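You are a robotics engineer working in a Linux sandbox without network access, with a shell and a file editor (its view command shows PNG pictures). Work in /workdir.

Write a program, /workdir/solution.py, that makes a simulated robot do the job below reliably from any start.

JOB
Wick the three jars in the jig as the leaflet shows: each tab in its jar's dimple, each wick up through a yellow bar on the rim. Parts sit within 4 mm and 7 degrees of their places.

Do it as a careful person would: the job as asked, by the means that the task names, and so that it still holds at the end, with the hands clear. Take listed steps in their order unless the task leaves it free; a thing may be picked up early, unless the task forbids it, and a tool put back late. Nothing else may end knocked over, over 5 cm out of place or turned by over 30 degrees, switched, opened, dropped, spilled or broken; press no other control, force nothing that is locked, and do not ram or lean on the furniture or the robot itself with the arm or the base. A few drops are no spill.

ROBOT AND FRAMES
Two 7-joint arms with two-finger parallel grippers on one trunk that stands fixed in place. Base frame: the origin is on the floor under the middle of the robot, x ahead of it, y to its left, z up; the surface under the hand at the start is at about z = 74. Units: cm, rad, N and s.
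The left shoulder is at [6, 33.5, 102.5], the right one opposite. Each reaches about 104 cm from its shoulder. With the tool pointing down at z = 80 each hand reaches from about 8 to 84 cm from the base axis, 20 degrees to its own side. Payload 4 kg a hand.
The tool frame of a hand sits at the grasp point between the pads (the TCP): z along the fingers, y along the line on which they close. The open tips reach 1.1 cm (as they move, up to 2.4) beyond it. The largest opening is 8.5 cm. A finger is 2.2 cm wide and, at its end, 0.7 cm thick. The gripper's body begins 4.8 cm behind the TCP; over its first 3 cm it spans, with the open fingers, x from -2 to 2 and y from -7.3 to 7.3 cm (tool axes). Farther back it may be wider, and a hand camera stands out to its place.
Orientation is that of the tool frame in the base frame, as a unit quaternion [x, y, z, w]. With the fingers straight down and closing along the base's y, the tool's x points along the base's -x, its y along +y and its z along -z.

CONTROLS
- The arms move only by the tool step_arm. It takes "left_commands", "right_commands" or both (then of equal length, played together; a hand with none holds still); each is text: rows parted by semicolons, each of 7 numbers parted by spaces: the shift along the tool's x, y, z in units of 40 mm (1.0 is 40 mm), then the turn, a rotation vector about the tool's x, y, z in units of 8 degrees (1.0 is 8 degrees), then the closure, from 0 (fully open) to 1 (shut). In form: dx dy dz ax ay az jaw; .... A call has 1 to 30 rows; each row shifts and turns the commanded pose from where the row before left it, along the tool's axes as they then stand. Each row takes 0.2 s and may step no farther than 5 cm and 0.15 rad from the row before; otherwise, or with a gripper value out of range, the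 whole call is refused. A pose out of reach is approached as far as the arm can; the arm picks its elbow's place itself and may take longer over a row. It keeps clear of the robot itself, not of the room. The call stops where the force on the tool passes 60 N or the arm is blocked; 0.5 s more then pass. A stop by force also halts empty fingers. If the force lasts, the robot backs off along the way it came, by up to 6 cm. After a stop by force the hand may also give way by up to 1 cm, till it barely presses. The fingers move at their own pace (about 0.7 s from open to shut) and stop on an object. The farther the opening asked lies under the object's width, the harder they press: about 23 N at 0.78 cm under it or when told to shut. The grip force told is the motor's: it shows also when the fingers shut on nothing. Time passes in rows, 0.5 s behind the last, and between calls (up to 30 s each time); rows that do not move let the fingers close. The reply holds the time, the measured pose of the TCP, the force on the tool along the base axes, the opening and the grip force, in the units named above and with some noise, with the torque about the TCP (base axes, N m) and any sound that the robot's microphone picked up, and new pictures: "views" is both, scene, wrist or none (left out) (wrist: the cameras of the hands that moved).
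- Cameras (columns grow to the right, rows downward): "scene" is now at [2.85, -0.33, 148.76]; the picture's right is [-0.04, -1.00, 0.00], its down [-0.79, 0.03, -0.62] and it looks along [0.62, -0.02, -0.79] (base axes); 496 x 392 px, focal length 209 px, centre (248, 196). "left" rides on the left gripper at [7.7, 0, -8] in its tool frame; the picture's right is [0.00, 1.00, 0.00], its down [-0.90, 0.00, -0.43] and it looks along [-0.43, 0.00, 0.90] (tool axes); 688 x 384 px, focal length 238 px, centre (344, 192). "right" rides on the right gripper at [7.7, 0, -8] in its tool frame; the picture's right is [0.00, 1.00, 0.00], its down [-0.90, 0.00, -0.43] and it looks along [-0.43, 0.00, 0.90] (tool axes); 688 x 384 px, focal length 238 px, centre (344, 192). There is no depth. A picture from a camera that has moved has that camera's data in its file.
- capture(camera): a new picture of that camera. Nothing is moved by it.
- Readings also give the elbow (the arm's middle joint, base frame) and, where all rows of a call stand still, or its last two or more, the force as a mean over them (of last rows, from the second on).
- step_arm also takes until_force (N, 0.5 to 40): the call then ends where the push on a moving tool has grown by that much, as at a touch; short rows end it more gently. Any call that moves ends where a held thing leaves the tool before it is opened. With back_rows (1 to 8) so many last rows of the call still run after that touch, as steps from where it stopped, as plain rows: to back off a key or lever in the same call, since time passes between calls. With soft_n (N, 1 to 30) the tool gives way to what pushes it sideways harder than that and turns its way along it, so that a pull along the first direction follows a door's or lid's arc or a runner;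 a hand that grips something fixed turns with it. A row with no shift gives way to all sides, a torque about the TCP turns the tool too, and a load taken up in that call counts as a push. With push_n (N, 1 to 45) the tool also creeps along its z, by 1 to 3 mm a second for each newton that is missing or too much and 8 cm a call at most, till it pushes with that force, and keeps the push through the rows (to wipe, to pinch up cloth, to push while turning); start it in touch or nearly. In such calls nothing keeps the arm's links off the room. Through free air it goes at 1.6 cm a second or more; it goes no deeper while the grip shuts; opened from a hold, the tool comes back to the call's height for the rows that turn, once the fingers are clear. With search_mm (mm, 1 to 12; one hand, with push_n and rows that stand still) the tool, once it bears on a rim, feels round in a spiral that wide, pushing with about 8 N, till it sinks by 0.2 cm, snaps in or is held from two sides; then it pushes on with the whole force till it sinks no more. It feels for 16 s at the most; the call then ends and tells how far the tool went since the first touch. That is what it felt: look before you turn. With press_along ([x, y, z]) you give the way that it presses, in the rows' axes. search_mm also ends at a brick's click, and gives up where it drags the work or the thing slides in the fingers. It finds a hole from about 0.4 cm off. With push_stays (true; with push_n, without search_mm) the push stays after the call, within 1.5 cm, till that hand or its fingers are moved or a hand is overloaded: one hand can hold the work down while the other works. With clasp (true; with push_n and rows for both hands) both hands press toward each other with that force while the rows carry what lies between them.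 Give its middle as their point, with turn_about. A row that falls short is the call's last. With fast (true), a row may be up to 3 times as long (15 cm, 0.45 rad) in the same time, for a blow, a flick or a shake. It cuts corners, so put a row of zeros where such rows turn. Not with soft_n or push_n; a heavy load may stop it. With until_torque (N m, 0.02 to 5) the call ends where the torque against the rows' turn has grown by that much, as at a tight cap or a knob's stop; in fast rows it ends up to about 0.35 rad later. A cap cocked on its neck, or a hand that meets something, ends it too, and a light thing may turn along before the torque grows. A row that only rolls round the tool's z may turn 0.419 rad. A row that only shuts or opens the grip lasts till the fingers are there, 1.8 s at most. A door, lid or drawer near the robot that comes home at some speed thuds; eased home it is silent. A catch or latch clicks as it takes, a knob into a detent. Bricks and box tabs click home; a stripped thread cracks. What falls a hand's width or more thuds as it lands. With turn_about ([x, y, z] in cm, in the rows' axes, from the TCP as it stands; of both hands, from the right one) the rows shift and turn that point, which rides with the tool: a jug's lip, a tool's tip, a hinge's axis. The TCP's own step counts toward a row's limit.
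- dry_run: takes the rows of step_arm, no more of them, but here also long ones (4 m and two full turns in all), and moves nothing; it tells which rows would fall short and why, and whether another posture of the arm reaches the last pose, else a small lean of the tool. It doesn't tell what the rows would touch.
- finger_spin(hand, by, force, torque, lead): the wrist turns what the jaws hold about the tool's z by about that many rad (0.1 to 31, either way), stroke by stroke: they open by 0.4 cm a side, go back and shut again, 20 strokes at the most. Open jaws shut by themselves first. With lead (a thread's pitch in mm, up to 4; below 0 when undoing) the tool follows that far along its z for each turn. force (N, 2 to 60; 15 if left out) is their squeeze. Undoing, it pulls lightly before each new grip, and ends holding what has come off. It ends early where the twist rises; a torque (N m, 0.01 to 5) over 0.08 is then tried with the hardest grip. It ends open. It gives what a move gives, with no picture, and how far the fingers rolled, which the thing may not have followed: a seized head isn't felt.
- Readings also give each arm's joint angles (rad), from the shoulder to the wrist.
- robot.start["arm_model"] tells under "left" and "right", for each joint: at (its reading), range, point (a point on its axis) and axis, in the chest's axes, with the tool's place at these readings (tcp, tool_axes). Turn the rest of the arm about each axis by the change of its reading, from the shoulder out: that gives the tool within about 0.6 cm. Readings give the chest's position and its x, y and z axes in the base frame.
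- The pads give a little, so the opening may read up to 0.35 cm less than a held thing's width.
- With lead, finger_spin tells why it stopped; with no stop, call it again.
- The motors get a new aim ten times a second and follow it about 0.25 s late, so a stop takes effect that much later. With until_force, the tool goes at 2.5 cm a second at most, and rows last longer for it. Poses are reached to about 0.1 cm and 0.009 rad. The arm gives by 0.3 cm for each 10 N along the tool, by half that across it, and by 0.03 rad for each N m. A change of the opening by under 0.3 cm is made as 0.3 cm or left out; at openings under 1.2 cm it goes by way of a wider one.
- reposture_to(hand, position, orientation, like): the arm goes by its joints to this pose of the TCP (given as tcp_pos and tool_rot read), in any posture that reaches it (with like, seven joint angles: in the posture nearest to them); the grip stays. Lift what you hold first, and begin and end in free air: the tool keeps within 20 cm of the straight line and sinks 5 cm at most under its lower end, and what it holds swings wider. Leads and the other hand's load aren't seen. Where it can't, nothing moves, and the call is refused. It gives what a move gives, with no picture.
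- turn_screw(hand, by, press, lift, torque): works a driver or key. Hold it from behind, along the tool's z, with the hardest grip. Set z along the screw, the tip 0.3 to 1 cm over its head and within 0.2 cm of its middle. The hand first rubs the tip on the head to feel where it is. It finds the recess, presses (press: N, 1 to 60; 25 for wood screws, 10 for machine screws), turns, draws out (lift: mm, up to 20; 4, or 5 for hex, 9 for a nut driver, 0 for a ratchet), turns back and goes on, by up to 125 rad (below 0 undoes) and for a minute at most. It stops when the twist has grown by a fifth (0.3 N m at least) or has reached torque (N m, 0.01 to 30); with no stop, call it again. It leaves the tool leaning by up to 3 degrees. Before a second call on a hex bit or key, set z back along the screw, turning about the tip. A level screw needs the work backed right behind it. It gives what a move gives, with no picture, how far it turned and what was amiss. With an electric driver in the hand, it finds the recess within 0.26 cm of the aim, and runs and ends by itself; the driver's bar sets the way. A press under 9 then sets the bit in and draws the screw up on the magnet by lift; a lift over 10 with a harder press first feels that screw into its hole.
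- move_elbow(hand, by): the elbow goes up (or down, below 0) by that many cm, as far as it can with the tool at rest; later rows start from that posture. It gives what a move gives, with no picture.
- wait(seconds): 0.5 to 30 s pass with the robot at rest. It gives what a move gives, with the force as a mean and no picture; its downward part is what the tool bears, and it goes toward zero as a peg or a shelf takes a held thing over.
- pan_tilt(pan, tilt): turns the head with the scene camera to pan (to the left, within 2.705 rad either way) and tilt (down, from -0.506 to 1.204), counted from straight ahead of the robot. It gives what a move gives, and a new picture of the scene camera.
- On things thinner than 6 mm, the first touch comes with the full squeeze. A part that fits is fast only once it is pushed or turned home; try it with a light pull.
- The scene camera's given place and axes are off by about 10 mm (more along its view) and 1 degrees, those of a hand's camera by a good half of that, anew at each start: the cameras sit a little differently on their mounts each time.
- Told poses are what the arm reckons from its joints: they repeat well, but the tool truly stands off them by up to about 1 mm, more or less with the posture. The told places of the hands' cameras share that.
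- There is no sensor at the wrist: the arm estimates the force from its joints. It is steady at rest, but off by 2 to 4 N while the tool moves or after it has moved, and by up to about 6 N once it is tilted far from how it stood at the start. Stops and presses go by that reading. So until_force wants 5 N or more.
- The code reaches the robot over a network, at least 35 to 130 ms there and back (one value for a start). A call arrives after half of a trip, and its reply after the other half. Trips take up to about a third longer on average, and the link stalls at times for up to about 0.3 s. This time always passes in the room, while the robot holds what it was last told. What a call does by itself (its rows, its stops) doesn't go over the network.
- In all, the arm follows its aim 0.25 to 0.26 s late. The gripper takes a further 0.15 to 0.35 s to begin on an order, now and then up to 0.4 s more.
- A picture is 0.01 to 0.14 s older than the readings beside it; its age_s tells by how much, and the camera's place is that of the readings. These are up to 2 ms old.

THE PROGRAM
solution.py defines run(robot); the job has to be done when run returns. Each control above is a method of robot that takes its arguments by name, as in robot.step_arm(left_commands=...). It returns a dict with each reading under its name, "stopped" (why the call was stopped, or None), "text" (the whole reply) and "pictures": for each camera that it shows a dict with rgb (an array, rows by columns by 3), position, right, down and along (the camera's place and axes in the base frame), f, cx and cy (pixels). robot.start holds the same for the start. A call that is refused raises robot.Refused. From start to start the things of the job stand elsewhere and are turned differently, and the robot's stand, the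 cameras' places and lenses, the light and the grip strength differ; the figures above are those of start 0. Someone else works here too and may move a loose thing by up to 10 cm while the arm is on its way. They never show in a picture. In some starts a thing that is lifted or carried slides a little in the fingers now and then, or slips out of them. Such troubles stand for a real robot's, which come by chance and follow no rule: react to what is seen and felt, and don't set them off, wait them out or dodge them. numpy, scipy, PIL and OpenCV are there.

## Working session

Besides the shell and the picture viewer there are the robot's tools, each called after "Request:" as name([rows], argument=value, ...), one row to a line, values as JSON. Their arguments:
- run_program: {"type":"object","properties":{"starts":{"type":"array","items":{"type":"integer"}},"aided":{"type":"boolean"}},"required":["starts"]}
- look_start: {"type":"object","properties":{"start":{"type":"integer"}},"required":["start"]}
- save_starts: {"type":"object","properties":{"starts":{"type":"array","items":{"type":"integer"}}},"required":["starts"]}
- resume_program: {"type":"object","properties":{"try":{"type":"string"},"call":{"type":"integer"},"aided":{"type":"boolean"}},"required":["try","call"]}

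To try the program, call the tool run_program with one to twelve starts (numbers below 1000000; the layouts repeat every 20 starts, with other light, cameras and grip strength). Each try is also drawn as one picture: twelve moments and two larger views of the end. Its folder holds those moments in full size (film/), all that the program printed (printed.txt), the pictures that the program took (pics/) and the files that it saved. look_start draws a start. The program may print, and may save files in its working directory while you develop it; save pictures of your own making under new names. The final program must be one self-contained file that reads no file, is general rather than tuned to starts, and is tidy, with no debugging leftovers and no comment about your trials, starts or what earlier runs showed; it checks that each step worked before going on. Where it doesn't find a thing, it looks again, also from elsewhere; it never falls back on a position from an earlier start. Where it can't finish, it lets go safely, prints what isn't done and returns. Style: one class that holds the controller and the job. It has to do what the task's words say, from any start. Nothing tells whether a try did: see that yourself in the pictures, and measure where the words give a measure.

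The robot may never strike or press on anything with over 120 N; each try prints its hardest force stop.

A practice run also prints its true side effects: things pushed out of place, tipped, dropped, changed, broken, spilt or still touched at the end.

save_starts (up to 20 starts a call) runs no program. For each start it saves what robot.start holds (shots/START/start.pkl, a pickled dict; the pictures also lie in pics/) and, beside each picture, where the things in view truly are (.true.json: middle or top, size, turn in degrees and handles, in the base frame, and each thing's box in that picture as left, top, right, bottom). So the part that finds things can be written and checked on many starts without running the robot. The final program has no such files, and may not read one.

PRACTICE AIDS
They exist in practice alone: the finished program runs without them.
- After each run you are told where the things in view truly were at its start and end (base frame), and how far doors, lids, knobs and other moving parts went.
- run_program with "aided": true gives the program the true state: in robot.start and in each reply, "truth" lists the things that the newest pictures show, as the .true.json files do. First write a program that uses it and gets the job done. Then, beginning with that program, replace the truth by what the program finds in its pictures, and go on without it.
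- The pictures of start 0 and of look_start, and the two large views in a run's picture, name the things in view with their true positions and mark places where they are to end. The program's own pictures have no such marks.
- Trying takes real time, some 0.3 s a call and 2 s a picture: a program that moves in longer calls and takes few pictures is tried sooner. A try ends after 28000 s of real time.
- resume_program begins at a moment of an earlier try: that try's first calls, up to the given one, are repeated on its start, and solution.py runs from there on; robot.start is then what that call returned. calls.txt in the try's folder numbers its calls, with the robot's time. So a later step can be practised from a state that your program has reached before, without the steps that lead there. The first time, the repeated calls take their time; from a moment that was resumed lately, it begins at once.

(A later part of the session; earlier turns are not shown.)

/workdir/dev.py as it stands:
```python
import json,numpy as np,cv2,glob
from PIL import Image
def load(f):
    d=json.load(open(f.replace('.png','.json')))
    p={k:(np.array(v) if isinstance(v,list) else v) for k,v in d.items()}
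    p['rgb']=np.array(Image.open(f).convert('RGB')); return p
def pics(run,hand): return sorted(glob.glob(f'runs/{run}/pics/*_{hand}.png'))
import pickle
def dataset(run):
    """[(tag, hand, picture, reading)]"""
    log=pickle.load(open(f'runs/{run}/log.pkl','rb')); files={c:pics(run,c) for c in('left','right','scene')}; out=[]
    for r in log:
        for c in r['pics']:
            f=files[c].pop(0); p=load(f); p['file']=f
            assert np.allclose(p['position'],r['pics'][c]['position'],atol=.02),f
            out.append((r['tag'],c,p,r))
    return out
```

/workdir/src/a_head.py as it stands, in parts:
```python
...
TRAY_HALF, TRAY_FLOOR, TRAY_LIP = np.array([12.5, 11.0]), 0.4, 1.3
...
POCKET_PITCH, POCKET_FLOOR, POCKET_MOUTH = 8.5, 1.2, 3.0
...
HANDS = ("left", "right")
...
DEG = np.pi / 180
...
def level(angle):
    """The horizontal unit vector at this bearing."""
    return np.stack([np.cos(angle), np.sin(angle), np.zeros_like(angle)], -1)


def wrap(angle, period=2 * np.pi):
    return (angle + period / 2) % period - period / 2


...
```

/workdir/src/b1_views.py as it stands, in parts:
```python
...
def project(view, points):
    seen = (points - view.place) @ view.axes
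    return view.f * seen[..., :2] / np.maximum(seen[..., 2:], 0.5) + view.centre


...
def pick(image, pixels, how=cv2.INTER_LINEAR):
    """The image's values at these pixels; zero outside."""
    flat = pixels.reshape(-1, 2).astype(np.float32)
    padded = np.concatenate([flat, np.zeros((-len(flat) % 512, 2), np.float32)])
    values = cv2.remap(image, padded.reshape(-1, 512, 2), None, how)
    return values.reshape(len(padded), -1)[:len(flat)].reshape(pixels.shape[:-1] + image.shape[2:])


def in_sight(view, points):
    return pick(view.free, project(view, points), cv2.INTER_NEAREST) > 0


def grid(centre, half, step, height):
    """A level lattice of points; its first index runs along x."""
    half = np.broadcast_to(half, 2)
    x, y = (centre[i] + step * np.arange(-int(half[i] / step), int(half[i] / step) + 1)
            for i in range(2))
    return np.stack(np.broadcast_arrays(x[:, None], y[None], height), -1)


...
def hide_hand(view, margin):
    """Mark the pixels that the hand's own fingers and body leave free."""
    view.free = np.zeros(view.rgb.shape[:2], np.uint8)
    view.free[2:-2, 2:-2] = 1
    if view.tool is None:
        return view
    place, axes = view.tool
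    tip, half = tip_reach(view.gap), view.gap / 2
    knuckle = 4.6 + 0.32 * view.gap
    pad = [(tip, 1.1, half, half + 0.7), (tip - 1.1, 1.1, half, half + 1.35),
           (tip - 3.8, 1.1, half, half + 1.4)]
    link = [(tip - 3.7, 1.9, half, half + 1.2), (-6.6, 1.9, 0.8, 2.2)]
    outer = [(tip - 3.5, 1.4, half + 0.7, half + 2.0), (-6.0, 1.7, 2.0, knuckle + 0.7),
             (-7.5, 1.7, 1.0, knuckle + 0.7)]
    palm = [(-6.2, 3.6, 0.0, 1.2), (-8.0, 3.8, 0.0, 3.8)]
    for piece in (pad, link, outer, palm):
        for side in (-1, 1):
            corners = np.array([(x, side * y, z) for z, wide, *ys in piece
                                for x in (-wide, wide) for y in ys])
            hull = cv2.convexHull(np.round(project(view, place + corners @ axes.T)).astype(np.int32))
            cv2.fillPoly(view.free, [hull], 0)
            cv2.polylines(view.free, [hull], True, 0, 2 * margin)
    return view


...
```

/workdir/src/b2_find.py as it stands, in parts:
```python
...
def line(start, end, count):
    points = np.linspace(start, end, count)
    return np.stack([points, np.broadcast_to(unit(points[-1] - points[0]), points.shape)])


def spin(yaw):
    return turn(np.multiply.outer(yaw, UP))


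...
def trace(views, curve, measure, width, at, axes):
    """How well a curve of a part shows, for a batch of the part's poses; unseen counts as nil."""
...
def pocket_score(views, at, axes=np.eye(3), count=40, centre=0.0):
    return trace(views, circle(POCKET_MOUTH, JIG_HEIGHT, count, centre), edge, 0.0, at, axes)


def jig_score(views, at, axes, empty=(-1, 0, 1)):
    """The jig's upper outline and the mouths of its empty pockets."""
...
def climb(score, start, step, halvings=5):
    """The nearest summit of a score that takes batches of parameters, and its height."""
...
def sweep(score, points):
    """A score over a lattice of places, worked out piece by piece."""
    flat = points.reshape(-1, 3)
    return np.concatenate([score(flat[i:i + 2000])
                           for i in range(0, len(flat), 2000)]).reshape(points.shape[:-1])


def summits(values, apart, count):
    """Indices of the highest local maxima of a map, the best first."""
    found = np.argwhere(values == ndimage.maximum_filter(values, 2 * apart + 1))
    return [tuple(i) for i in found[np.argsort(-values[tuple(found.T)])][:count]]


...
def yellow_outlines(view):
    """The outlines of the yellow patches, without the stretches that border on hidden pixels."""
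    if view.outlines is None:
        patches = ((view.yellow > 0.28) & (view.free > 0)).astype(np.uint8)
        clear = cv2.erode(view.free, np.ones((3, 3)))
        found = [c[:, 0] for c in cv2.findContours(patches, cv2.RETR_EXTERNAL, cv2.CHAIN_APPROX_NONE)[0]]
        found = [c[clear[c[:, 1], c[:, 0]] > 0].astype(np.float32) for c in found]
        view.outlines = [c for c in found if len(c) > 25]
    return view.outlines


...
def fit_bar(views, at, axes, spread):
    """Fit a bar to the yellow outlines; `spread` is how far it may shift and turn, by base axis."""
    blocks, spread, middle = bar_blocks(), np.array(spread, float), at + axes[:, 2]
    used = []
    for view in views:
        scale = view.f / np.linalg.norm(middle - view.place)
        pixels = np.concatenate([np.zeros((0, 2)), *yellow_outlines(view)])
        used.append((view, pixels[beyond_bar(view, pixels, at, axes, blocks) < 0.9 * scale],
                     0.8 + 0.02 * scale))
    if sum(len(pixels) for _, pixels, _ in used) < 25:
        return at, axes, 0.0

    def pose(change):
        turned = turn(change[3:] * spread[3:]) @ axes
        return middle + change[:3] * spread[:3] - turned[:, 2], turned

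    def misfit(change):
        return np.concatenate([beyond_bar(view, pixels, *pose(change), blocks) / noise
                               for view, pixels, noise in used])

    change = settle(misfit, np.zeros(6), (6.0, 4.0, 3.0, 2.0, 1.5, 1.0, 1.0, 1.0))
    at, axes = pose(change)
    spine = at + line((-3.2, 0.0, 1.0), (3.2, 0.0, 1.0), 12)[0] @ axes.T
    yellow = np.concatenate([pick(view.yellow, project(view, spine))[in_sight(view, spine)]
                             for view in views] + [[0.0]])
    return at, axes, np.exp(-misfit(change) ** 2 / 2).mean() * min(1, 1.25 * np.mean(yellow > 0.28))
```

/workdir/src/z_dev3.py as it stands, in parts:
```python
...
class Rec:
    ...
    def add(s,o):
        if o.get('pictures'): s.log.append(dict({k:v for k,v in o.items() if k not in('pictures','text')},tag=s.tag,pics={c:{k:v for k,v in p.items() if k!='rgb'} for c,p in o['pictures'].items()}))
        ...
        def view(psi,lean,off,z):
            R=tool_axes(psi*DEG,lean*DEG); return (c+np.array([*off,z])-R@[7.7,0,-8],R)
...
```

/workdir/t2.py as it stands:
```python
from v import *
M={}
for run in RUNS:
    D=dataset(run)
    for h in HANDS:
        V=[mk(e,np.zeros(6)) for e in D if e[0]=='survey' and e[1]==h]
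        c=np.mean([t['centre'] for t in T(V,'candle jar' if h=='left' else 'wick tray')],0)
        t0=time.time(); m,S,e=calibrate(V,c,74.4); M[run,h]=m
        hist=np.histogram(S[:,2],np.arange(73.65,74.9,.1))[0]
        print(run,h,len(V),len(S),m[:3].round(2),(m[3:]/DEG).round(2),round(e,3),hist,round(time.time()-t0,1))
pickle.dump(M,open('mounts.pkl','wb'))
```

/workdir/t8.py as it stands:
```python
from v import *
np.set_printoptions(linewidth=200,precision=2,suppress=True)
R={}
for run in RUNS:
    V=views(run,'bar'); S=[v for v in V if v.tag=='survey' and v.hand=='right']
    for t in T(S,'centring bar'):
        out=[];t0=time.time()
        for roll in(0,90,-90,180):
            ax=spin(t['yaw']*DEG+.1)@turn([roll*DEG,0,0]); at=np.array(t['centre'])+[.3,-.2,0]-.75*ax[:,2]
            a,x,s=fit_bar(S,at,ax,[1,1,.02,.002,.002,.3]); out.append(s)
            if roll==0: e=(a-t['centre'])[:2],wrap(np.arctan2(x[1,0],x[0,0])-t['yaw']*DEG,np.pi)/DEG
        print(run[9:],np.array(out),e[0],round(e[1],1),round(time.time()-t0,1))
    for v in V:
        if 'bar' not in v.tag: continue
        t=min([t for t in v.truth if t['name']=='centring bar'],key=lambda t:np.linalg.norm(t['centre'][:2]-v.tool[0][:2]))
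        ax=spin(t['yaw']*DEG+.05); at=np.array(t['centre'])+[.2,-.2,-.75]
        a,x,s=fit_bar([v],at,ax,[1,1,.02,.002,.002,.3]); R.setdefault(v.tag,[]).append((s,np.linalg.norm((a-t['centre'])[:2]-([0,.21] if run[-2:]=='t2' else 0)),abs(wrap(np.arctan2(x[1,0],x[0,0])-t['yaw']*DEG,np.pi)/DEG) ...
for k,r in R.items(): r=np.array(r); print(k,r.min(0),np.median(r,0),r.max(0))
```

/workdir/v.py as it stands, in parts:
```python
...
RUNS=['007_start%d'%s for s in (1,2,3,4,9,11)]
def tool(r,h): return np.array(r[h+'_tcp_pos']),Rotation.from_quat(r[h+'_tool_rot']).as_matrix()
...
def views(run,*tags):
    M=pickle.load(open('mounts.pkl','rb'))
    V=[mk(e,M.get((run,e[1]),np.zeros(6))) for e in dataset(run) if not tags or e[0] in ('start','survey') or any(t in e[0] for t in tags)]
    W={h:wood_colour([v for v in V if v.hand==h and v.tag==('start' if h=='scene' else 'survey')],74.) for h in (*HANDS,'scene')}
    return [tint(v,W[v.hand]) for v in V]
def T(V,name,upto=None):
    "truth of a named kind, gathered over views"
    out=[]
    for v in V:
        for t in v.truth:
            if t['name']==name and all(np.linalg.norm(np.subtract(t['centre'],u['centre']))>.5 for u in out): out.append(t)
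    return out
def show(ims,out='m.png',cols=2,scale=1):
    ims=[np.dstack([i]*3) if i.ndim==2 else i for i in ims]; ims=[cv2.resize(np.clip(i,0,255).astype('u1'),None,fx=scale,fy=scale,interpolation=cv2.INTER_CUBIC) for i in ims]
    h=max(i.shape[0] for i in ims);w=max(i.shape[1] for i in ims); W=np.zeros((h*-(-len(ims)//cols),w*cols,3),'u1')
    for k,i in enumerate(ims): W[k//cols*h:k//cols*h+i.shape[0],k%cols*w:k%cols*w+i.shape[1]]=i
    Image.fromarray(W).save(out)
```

```bash
cd /workdir && python - <<'EOF'
s=open('src/b2_find.py').read()
s=s.replace("    at, axes = pose(change)\n","    match = np.exp(-misfit(change) ** 2 / 2).mean()\n    at, axes = pose(change)\n").replace("np.exp(-misfit(change) ** 2 / 2).mean() * min(1","match * min(1").replace("0.8 + 0.02 * scale","1.0 + 0.04 * scale")
open('src/b2_find.py','w').write(s)
EOF
python t8.py
```

```text
1 [0.68 0.57 0.54 0.63] [0.09 0.03] 0.3 0.1
1 [0.81 0.59 0.54 0.7 ] [ 0.04 -0.07] -0.8 0.1
1 [0.85 0.68 0.63 0.75] [ 0.05 -0.07] -0.4 0.1
2 [0.88 0.63 0.65 0.74] [0.01 0.22] 0.5 0.1
2 [0.88 0.66 0.58 0.76] [0.04 0.12] -0.4 0.1
2 [0.81 0.62 0.65 0.75] [0.04 0.1 ] 1.0 0.1
3 [0.95 0.72 0.71 0.84] [0.05 0.11] 0.3 0.1
3 [0.96 0.76 0.67 0.86] [ 0.02 -0.02] -0.0 0.1
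3 [0.95 0.76 0.71 0.88] [ 0.02 -0.03] -0.2 0.1
4 [0.92 0.64 0.67 0.78] [ 0.03 -0.03] -0.2 0.1
4 [0.93 0.62 0.68 0.77] [ 0.01 -0.07] -0.1 0.1
4 [0.91 0.71 0.67 0.82] [ 0.05 -0.12] -0.1 0.1
9 [0.96 0.71 0.71 0.87] [ 0.02 -0.01] 0.6 0.1
9 [0.96 0.75 0.67 0.87] [ 0.05 -0.02] -0.0 0.1
9 [0.83 0.67 0.71 0.83] [0.04 0.01] 0.2 0.1
11 [0.93 0.69 0.71 0.8 ] [-0.04  0.07] -0.1 0.1
11 [0.92 0.72 0.63 0.79] [-0.07  0.04] -0.3 0.1
11 [0.77 0.66 0.7  0.73] [-0.06  0.11] -1.0 0.1
hover bar [0.58 0.02 0.  ] [0.9  0.06 0.32] [0.98 0.2  1.1 ]
near bar [0.67 0.02 0.03] [0.95 0.06 0.19] [0.98 0.23 0.85]
around bar [0.79 0.01 0.02] [0.94 0.06 0.12] [0.98 0.24 0.86]
shut bar [0.69 0.01 0.03] [0.92 0.13 0.3 ] [0.96 0.28 0.79]
lifted bar [0.61 0.02 0.05] [0.93 0.1  0.23] [0.98 0.27 0.57]
over bar [0.76 0.02 0.02] [0.9  0.12 0.17] [0.97 0.21 0.5 ]
close bar [0.75 0.02 0.01] [0.9  0.1  0.16] [0.98 0.21 0.56]
after bar [0.81 0.03 0.14] [0.93 0.1  0.25] [0.95 0.2  0.53]
back bar [0.81 0.02 0.  ] [0.85 0.09 0.23] [0.95 0.23 0.55]
```

```bash
cd /workdir && python - <<'EOF'
s=open('src/b2_find.py').read()
s=s.replace("        patches = ((view.yellow > 0.28) & (view.free > 0)).astype(np.uint8)\n","""        near = np.ones((7, 7))
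        between = 0.42 * cv2.dilate(view.yellow, near) + 0.58 * cv2.erode(view.yellow, near)
        inside = (view.yellow > np.clip(between, 0.25, 0.6)) | (cv2.erode(view.yellow, near) > 0.25)
        patches = (inside & (view.free > 0)).astype(np.uint8)
""")
open('src/b2_find.py','w').write(s)
EOF
python t8.py
```

```text
1 [0.89 0.69 0.7  0.79] [0.06 0.04] 0.1 0.1
1 [0.79 0.58 0.52 0.68] [ 0.04 -0.07] -0.7 0.1
1 [0.84 0.66 0.62 0.74] [ 0.04 -0.07] -0.4 0.1
2 [0.87 0.63 0.64 0.74] [0.02 0.23] 0.5 0.1
2 [0.86 0.65 0.56 0.74] [0.04 0.12] -0.4 0.1
2 [0.91 0.69 0.72 0.85] [0.   0.08] 0.9 0.1
3 [0.95 0.71 0.7  0.83] [0.06 0.11] 0.4 0.1
3 [0.95 0.75 0.66 0.85] [ 0.02 -0.02] 0.0 0.1
3 [0.95 0.75 0.7  0.87] [ 0.02 -0.02] -0.2 0.1
4 [0.91 0.63 0.64 0.77] [ 0.02 -0.03] -0.2 0.1
4 [0.92 0.61 0.67 0.76] [ 0.01 -0.07] -0.1 0.1
4 [0.9  0.69 0.66 0.81] [ 0.05 -0.11] -0.1 0.1
9 [0.96 0.7  0.69 0.86] [ 0.02 -0.01] 0.6 0.1
9 [0.96 0.74 0.66 0.86] [ 0.05 -0.02] -0.1 0.1
9 [0.83 0.66 0.73 0.83] [ 0.03 -0.01] 0.3 0.1
11 [0.94 0.68 0.69 0.79] [-0.03  0.07] -0.0 0.1
11 [0.92 0.71 0.62 0.78] [-0.07  0.04] -0.3 0.1
11 [0.79 0.65 0.68 0.71] [-0.11  0.11] -1.0 0.1
hover bar [0.62 0.01 0.  ] [0.89 0.06 0.33] [0.98 0.21 1.27]
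near bar [0.73 0.01 0.02] [0.94 0.07 0.22] [0.98 0.23 0.78]
around bar [0.77 0.   0.  ] [0.93 0.06 0.14] [0.97 0.24 0.77]
shut bar [0.68 0.01 0.  ] [0.94 0.11 0.31] [0.97 0.27 0.69]
lifted bar [0.59 0.01 0.  ] [0.94 0.1  0.11] [0.99 0.25 0.79]
over bar [0.79 0.02 0.02] [0.91 0.1  0.16] [0.98 0.23 0.6 ]
close bar [0.79 0.   0.  ] [0.91 0.09 0.16] [0.97 0.33 0.47]
after bar [0.82 0.03 0.02] [0.93 0.08 0.25] [0.96 0.19 0.61]
back bar [0.82 0.01 0.01] [0.86 0.09 0.17] [0.95 0.23 0.49]
```

```bash
cd /workdir
cat > src/b3_scan.py <<'EOF'


# ---------------------------------------------------------------------- searching the table


def mean_over(views, points, channel):
    """The mean of a channel over the views that see each point, and how many do."""
    total, count = 0.0, 0
    for view in views:
        pixels = project(view, points)
        seen = pick(view.free, pixels, cv2.INTER_NEAREST)
        total, count = total + seen * pick(channel(view), pixels), count + seen
    return total / np.maximum(count, 1), count


def find_trays(views, table):
    """Centre and yaw of each teal tray that is seen whole, from right to left."""
    step = 0.25
    points = grid((60.0, 0.0), (35.0, 70.0), step, table + TRAY_LIP - 0.2)
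    teal = mean_over(views, points, lambda view: view.teal)[0] > 0.3
    labels, count = ndimage.label(ndimage.binary_opening(teal, iterations=2))
    trays = []
    for label in range(1, count + 1):
        centre, size, angle = cv2.minAreaRect(points[labels == label][:, :2].astype(np.float32))
        if np.abs(np.sort(size) - 2 * np.sort(TRAY_HALF)).max() < 2.0:
            trays.append((np.array([*centre, table]), (angle + 90 * (size[0] < size[1])) * DEG))
    return sorted(trays, key=lambda tray: tray[0][1])


def find_border(views, start, way, span, length, measure):
    """The clearest straight border on the table that crosses a path: a point, its bearing, a score."""
    curve = line((0.0, -length / 2, 0.0), (0.0, length / 2, 0.0), 40)
    far, yaw = (a.ravel() for a in np.meshgrid(np.arange(0, span, 0.15), np.arange(-14, 15, 0.7) * DEG))
    places = start + np.outer(far, level(way))
    scores = trace(views, curve, measure, 0.1, places, spin(way + yaw))
    return places[scores.argmax()], way + yaw[scores.argmax()], scores.max()


def to_paper(view, before, at, after):
    """A step to something lighter and less brown; positive if it lies to the right of the curve."""
    step = (pick(view.colour, before) - pick(view.colour, after)) @ np.float32([-1.0, 0.0, 1.0])
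    return step / (np.abs(step) + 0.3)


def find_jig(views, table, centre, half):
    step = 0.25
    points = grid(centre, np.add(half, POCKET_PITCH), step, table)
    mouths = sweep(lambda at: pocket_score(views, at, count=16), points)
    guesses = []
    for yaw in np.arange(-90, 90, 2) * DEG:
        pitch = POCKET_PITCH / step * level(yaw)[:2]
        rows = mouths + ndimage.shift(mouths, pitch, order=1) + ndimage.shift(mouths, -pitch, order=1)
        guesses += [(*points[i][:2], yaw) for i in summits(rows, 8, 6)]

    def score(poses):
        return jig_score(views, np.insert(poses[:, :2], 2, table, 1), spin(poses[:, 2]))

    guesses = np.array(guesses)
    best, value = max((climb(score, guess, (0.15, 0.15, DEG), 4)
                       for guess in guesses[np.argsort(-score(guesses))[:6]]), key=lambda c: c[1])
    return np.array([*best[:2], table]), best[2], value
EOF
cat > t9.py <<'EOF'
from v import *
np.set_printoptions(linewidth=200,precision=2,suppress=True)
ims=[]
for run in RUNS:
    V=views(run,'none'); 
    if run==RUNS[0]: print({t['name'] for v in V for t in v.truth})
    for h in HANDS:
        S=[v for v in V if v.tag=='survey' and v.hand==h]; tt=T(V,'jar tray' if h=='left' else 'wick tray')[0]; jt=T(V,'jar jig')[0]
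        tr=find_trays(S,74.); t1=find_trays(S[:1],74.)
        t0=time.time(); a,y,s=find_jig(S,74.,(60,2),(14,18))
        print(run[9:],h,[((c-tt['centre'])[:2],round(wrap(y-tt['yaw']*DEG,np.pi)/DEG,1)) for c,y in tr],len(t1),'jig',(a-jt['centre'])[:2],round(wrap(y-jt['yaw']*DEG,np.pi)/DEG,1),round(s,2),round(time.time()-t0,1))
        p,b,s=find_border(S,np.array([68,jt['centre'][1],74.]),0.,30,16,to_paper); print('    leaflet',p,round(b/DEG,1),round(s,2),end='')
        if h=='right':
            w=find_border(S[:1],np.array([62,tt['centre'][1]-16,74.]),-np.pi/2,30,36,edge); print('  wall',round(w[0][1]-tt['centre'][1],1),round(w[1]/DEG,1),round(w[2],2),end='')
            P=grid((62,-15),(35,60),.2,74.); im=np.ascontiguousarray(pick(S[0].rgb,project(S[0],P)))
            for p_,b_ in((p,b),w[:2]): cv2.line(im,*[tuple(int(x) for x in ((p_+k*level(b_+np.pi/2)-P[0,0])/.2)[1::-1]) for k in(-18,18)],(255,0,0),1)
            ims.append(im[::-1,::-1])
        print()
show(ims,cols=3,scale=.75)
EOF
python t9.py
```

```text
{'wicking leaflet', 'wick tray', 'jar jig', 'tabbed wick', 'centring bar', 'candle jar', 'braid reel', 'jar tray'}
1 left [(array([ 0.03, -0.03]), 0.4)] 1 jig [ 0.09 -0.07] 0.0 0.56 1.0
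    leaflet [79.7 -9.3 74. ] -0.7 0.28
1 right [(array([-0.05,  0.  ]), 0.0)] 1 jig [ 0.07 -0.12] 0.2 0.63 0.9
    leaflet [87.5 -9.3 74. ] 0.7 0.24  wall -32.3 -90.0 0.69
2 left [(array([0.08, 0.  ]), 0.0)] 1 jig [0.08 0.05] 0.1 0.62 0.9
    leaflet [79.85  0.8  74.  ] -1.4 0.29
2 right [(array([-0.05,  0.13]), 0.0)] 1 jig [-0.15  0.12] 0.4 0.62 0.9
    leaflet [86.6  0.8 74. ] -12.6 0.31  wall -32.0 -90.0 0.69
3 left [(array([ 0.13, -0.14]), 0.5)] 1 jig [ 0.35 -0.16] -0.2 0.58 0.9
    leaflet [80.   2.8 74. ] -2.1 0.27
3 right [(array([-0.04, -0.02]), 0.2)] 1 jig [-0.06 -0.01] -0.2 0.6 0.9
    leaflet [79.7  2.8 74. ] -2.1 0.26  wall -32.9 -90.0 0.71
4 left [(array([ 0.23, -0.13]), -0.4)] 1 jig [ 0.12 -0.05] -0.1 0.6 0.9
    leaflet [69.8 11.4 74. ] 5.6 0.29
4 right [(array([-0.05,  0.  ]), 0.0)] 1 jig [-0.05 -0.04] 0.4 0.68 0.9
    leaflet [85.25 11.4  74.  ] -14.0 0.3  wall -32.5 -90.0 0.7
9 left [(array([-0.1, -0. ]), 0.7)] 1 jig [0.05 0.1 ] -0.1 0.59 1.0
    leaflet [75.5  0.4 74. ] 11.2 0.35
9 right [(array([-0.05,  0.  ]), 0.0)] 1 jig [-0.05 -0.09] 0.2 0.58 0.9
    leaflet [87.2  0.4 74. ] -0.0 0.4  wall -32.3 -90.0 0.68
11 left [(array([0.03, 0.03]), 0.3)] 1 jig [-0.    0.02] 0.3 0.61 0.9
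    leaflet [79.55 11.8  74.  ] -1.4 0.33
11 right [(array([-0.05,  0.  ]), 0.0)] 1 jig [-0.06  0.12] 0.1 0.64 0.9
    leaflet [86.6 11.8 74. ] -14.0 0.46  wall -32.3 -90.0 0.72
```

View /workdir/m.png

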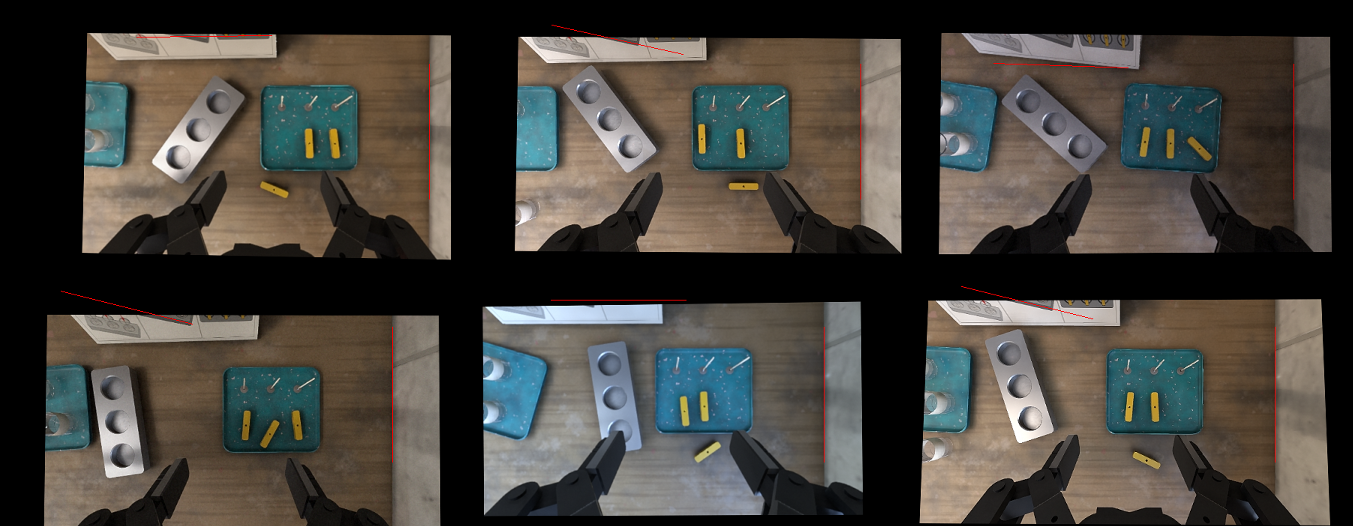

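```bash
cd /workdir && sed -i 's/np.float32(\[-1.0, 0.0, 1.0\])/np.float32([1.0, 0.0, -1.0])/' src/b3_scan.py && sed -i 's/view.free\[2:-2, 2:-2\] = 1/view.free[4:-4, 4:-4] = 1/' src/b1_views.py && python t9.py | grep leaflet; python - <<'EOF'
from v import *
for s in range(20):
    tr=json.load(open(f'shots/{s}/pics/000_scene.true.json')); tr=tr if isinstance(tr,list) else tr.get('things',tr)
    d={t['name']:t for t in tr}; l=d['wicking leaflet']
    print(s,l['centre'],l['size'],l['yaw'],'jig',d['jar jig']['centre'][:2],d['jar jig']['yaw'],'reel',d.get('braid reel',{}).get('centre'),set(d)-{'wicking leaflet', 'wick tray', 'jar jig', 'tabbed wick', 'centring bar', 'candle jar', 'braid reel', 'jar tray'})
print(d.get('braid reel'))
EOF
```

```text
{'jar jig', 'candle jar', 'centring bar', 'braid reel', 'tabbed wick', 'wick tray', 'wicking leaflet', 'jar tray'}
    leaflet [81.5 -9.3 74. ] 1.4 0.77
    leaflet [81.35 -9.3  74.  ] 1.4 0.77  wall -32.3 -90.0 0.69
    leaflet [80.9  0.8 74. ] -0.0 0.71
    leaflet [80.6  0.8 74. ] 1.4 0.78  wall -32.0 -90.0 0.69
    leaflet [81.2  2.8 74. ] -5.6 0.76
    leaflet [80.75  2.8  74.  ] -5.6 0.78  wall -32.9 -90.0 0.71
    leaflet [75.95 11.4  74.  ] 1.4 0.71
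    leaflet [75.65 11.4  74.  ] 1.4 0.78  wall -32.5 -90.0 0.7
    leaflet [80.9  0.4 74. ] -0.0 0.77
    leaflet [80.9  0.4 74. ] -0.0 0.75  wall -32.3 -90.0 0.68
    leaflet [80.3 11.8 74. ] -0.0 0.75
    leaflet [80.45 11.8  74.  ] -0.7 0.81  wall -32.3 -90.0 0.72
0 [89.8, -2.0, 87.3] [42.0, 19.3, 26.5] -90.0 jig [64.1, 0.6] 162.0 reel None set()
1 [90.7, -7.4, 87.3] [42.0, 19.3, 26.5] -89.0 jig [62.2, -9.3] -36.0 reel None set()
2 [90.2, -2.1, 87.3] [42.0, 19.3, 26.5] -89.0 jig [65.0, 0.8] 37.0 reel None set()Traceback (most recent call last):
  File "<stdin>", line 4, in <module>
KeyError: 'wicking leaflet'
```

```bash
cd /workdir && cat > t10.py <<'EOF'
from v import *
np.set_printoptions(linewidth=200,precision=2,suppress=True)
rng=np.random.default_rng(0); R={}
def near(v,name,xy,lo=0,hi=200):
    L=[t for t in v.truth if t['name']==name and lo<t['foot_top_z'][0]<hi]
    if not L: return None
    t=min(L,key=lambda t:np.linalg.norm(t['centre'][:2]-xy)); return np.r_[t['centre'][:2],t['foot_top_z'][0]],t['yaw']*DEG
def fit(sc,v,a,pen=.15):
    s0=a[:2]+rng.normal(0,.12,2)
    p,s=climb(lambda x:sc([v],np.insert(x,2,a[2],1))-pen*((x-s0)**2).sum(1),s0,[.12,.12],3); return p-a[:2],s
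for run in RUNS:
    V=views(run,'over','close','hover','near','around','lifted'); n=0
    for v in V:
        if ' ' not in v.tag: continue
        st,kind=v.tag.split(); xy=v.tool[0][:2]
        if st in('hover','near','around'):
            if kind=='bar': continue
            name,sc={'jar':('candle jar',jar_score),'wick':('tabbed wick',wick_score)}[kind]; a,_=near(v,name,xy); e,s=fit(sc,v,a)
            far=[t['centre'][:2] for t in v.truth]; bg=[]
            for k in range(30):
                b=a+np.r_[rng.uniform(-6,6,2),0]
                if np.linalg.norm(np.array(far)-b[:2],axis=1).min()>(5.6 if kind=='jar' else 2) and in_sight(v,b): bg.append(fit(sc,v,b)[1])
            R.setdefault(v.tag,[]).append((s,max(bg+[0]))); continue
        hide_hand(v,2)
        if kind=='jar':
            a,_=near(v,'candle jar',xy); eh,sh=fit(jar_score,v,a)
            if st=='lifted': R.setdefault(v.tag,[]).append((sh,)); continue
            j,yaw=near(v,'jar jig',xy); s0=np.r_[j[:2]+rng.normal(0,.12,2),yaw]; yw=wrap(yaw,np.pi); k=round((a-j)@level(yw)/8.5); s0[2]=yw
            p,s=climb(lambda x:jig_score([v],np.insert(x[:,:2],2,74.,1),spin(x[:,2]),range(-1,k+1))-.15*((x-s0)**2*[1,1,50]).sum(1),s0,[.12,.12,.01],3)
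            et=(p[:2]+k*8.5*level(p[2])[:2])-(j+k*8.5*level(yw))[:2]
        else:
            if kind=='wick':
                if v.gap<.1: continue
                a,_=near(v,'tabbed wick',xy,76.5); eh,sh=fit(tab_score,v,a)
            else:
                a,yaw=near(v,'centring bar',xy,84); b,x,sh=fit_bar([v],a,spin(yaw),[1,1,.02,.002,.002,.3]); eh=(b-a)[:2]
            if st=='lifted': R.setdefault(v.tag,[]).append((sh,)); continue
            j,_=near(v,'candle jar',xy); et,s=fit(jar_score,v,j)
        R.setdefault(v.tag,[]).append((sh,s,np.linalg.norm(et-eh)))
for k in sorted(R): r=np.array(R[k]); print(k,len(r),*np.percentile(r,[0,50,85,100],axis=0).T)
EOF
python t10.py
```

```text
around jar 18 [0.64 0.77 0.79 0.81] [0.14 0.36 0.44 0.5 ]
around wick 19 [0.24 0.45 0.58 0.63] [0.14 0.27 0.35 0.37]
close bar 18 [0.81 0.91 0.96 0.97] [0.38 0.46 0.52 0.6 ] [0.03 0.1  0.23 0.39]
close jar 18 [0.69 0.73 0.75 0.76] [0.53 0.58 0.61 0.62] [0.01 0.07 0.1  0.13]
close wick 18 [0.   0.54 0.59 0.64] [0.57 0.64 0.68 0.69] [0.02 0.06 0.13 0.16]
hover jar 18 [0.59 0.72 0.75 0.76] [0.17 0.34 0.42 0.47]
hover wick 19 [0.33 0.49 0.57 0.63] [0.14 0.32 0.41 0.48]
lifted bar 18 [0.66 0.94 0.98 0.99]
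lifted jar 18 [0.7  0.76 0.79 0.82]
lifted wick 19 [0.   0.79 0.8  0.8 ]
near jar 18 [0.53 0.77 0.79 0.8 ] [0.19 0.36 0.45 0.57]
near wick 19 [0.27 0.48 0.6  0.68] [0.13 0.27 0.32 0.39]
over bar 18 [0.81 0.92 0.96 0.97] [0.36 0.45 0.54 0.63] [0.02 0.18 0.23 0.41]
over jar 18 [0.67 0.71 0.73 0.73] [0.54 0.58 0.59 0.61] [0.02 0.08 0.14 0.34]
over wick 18 [0.   0.47 0.53 0.6 ] [0.44 0.6  0.66 0.7 ] [0.02 0.14 0.31 0.38]
```

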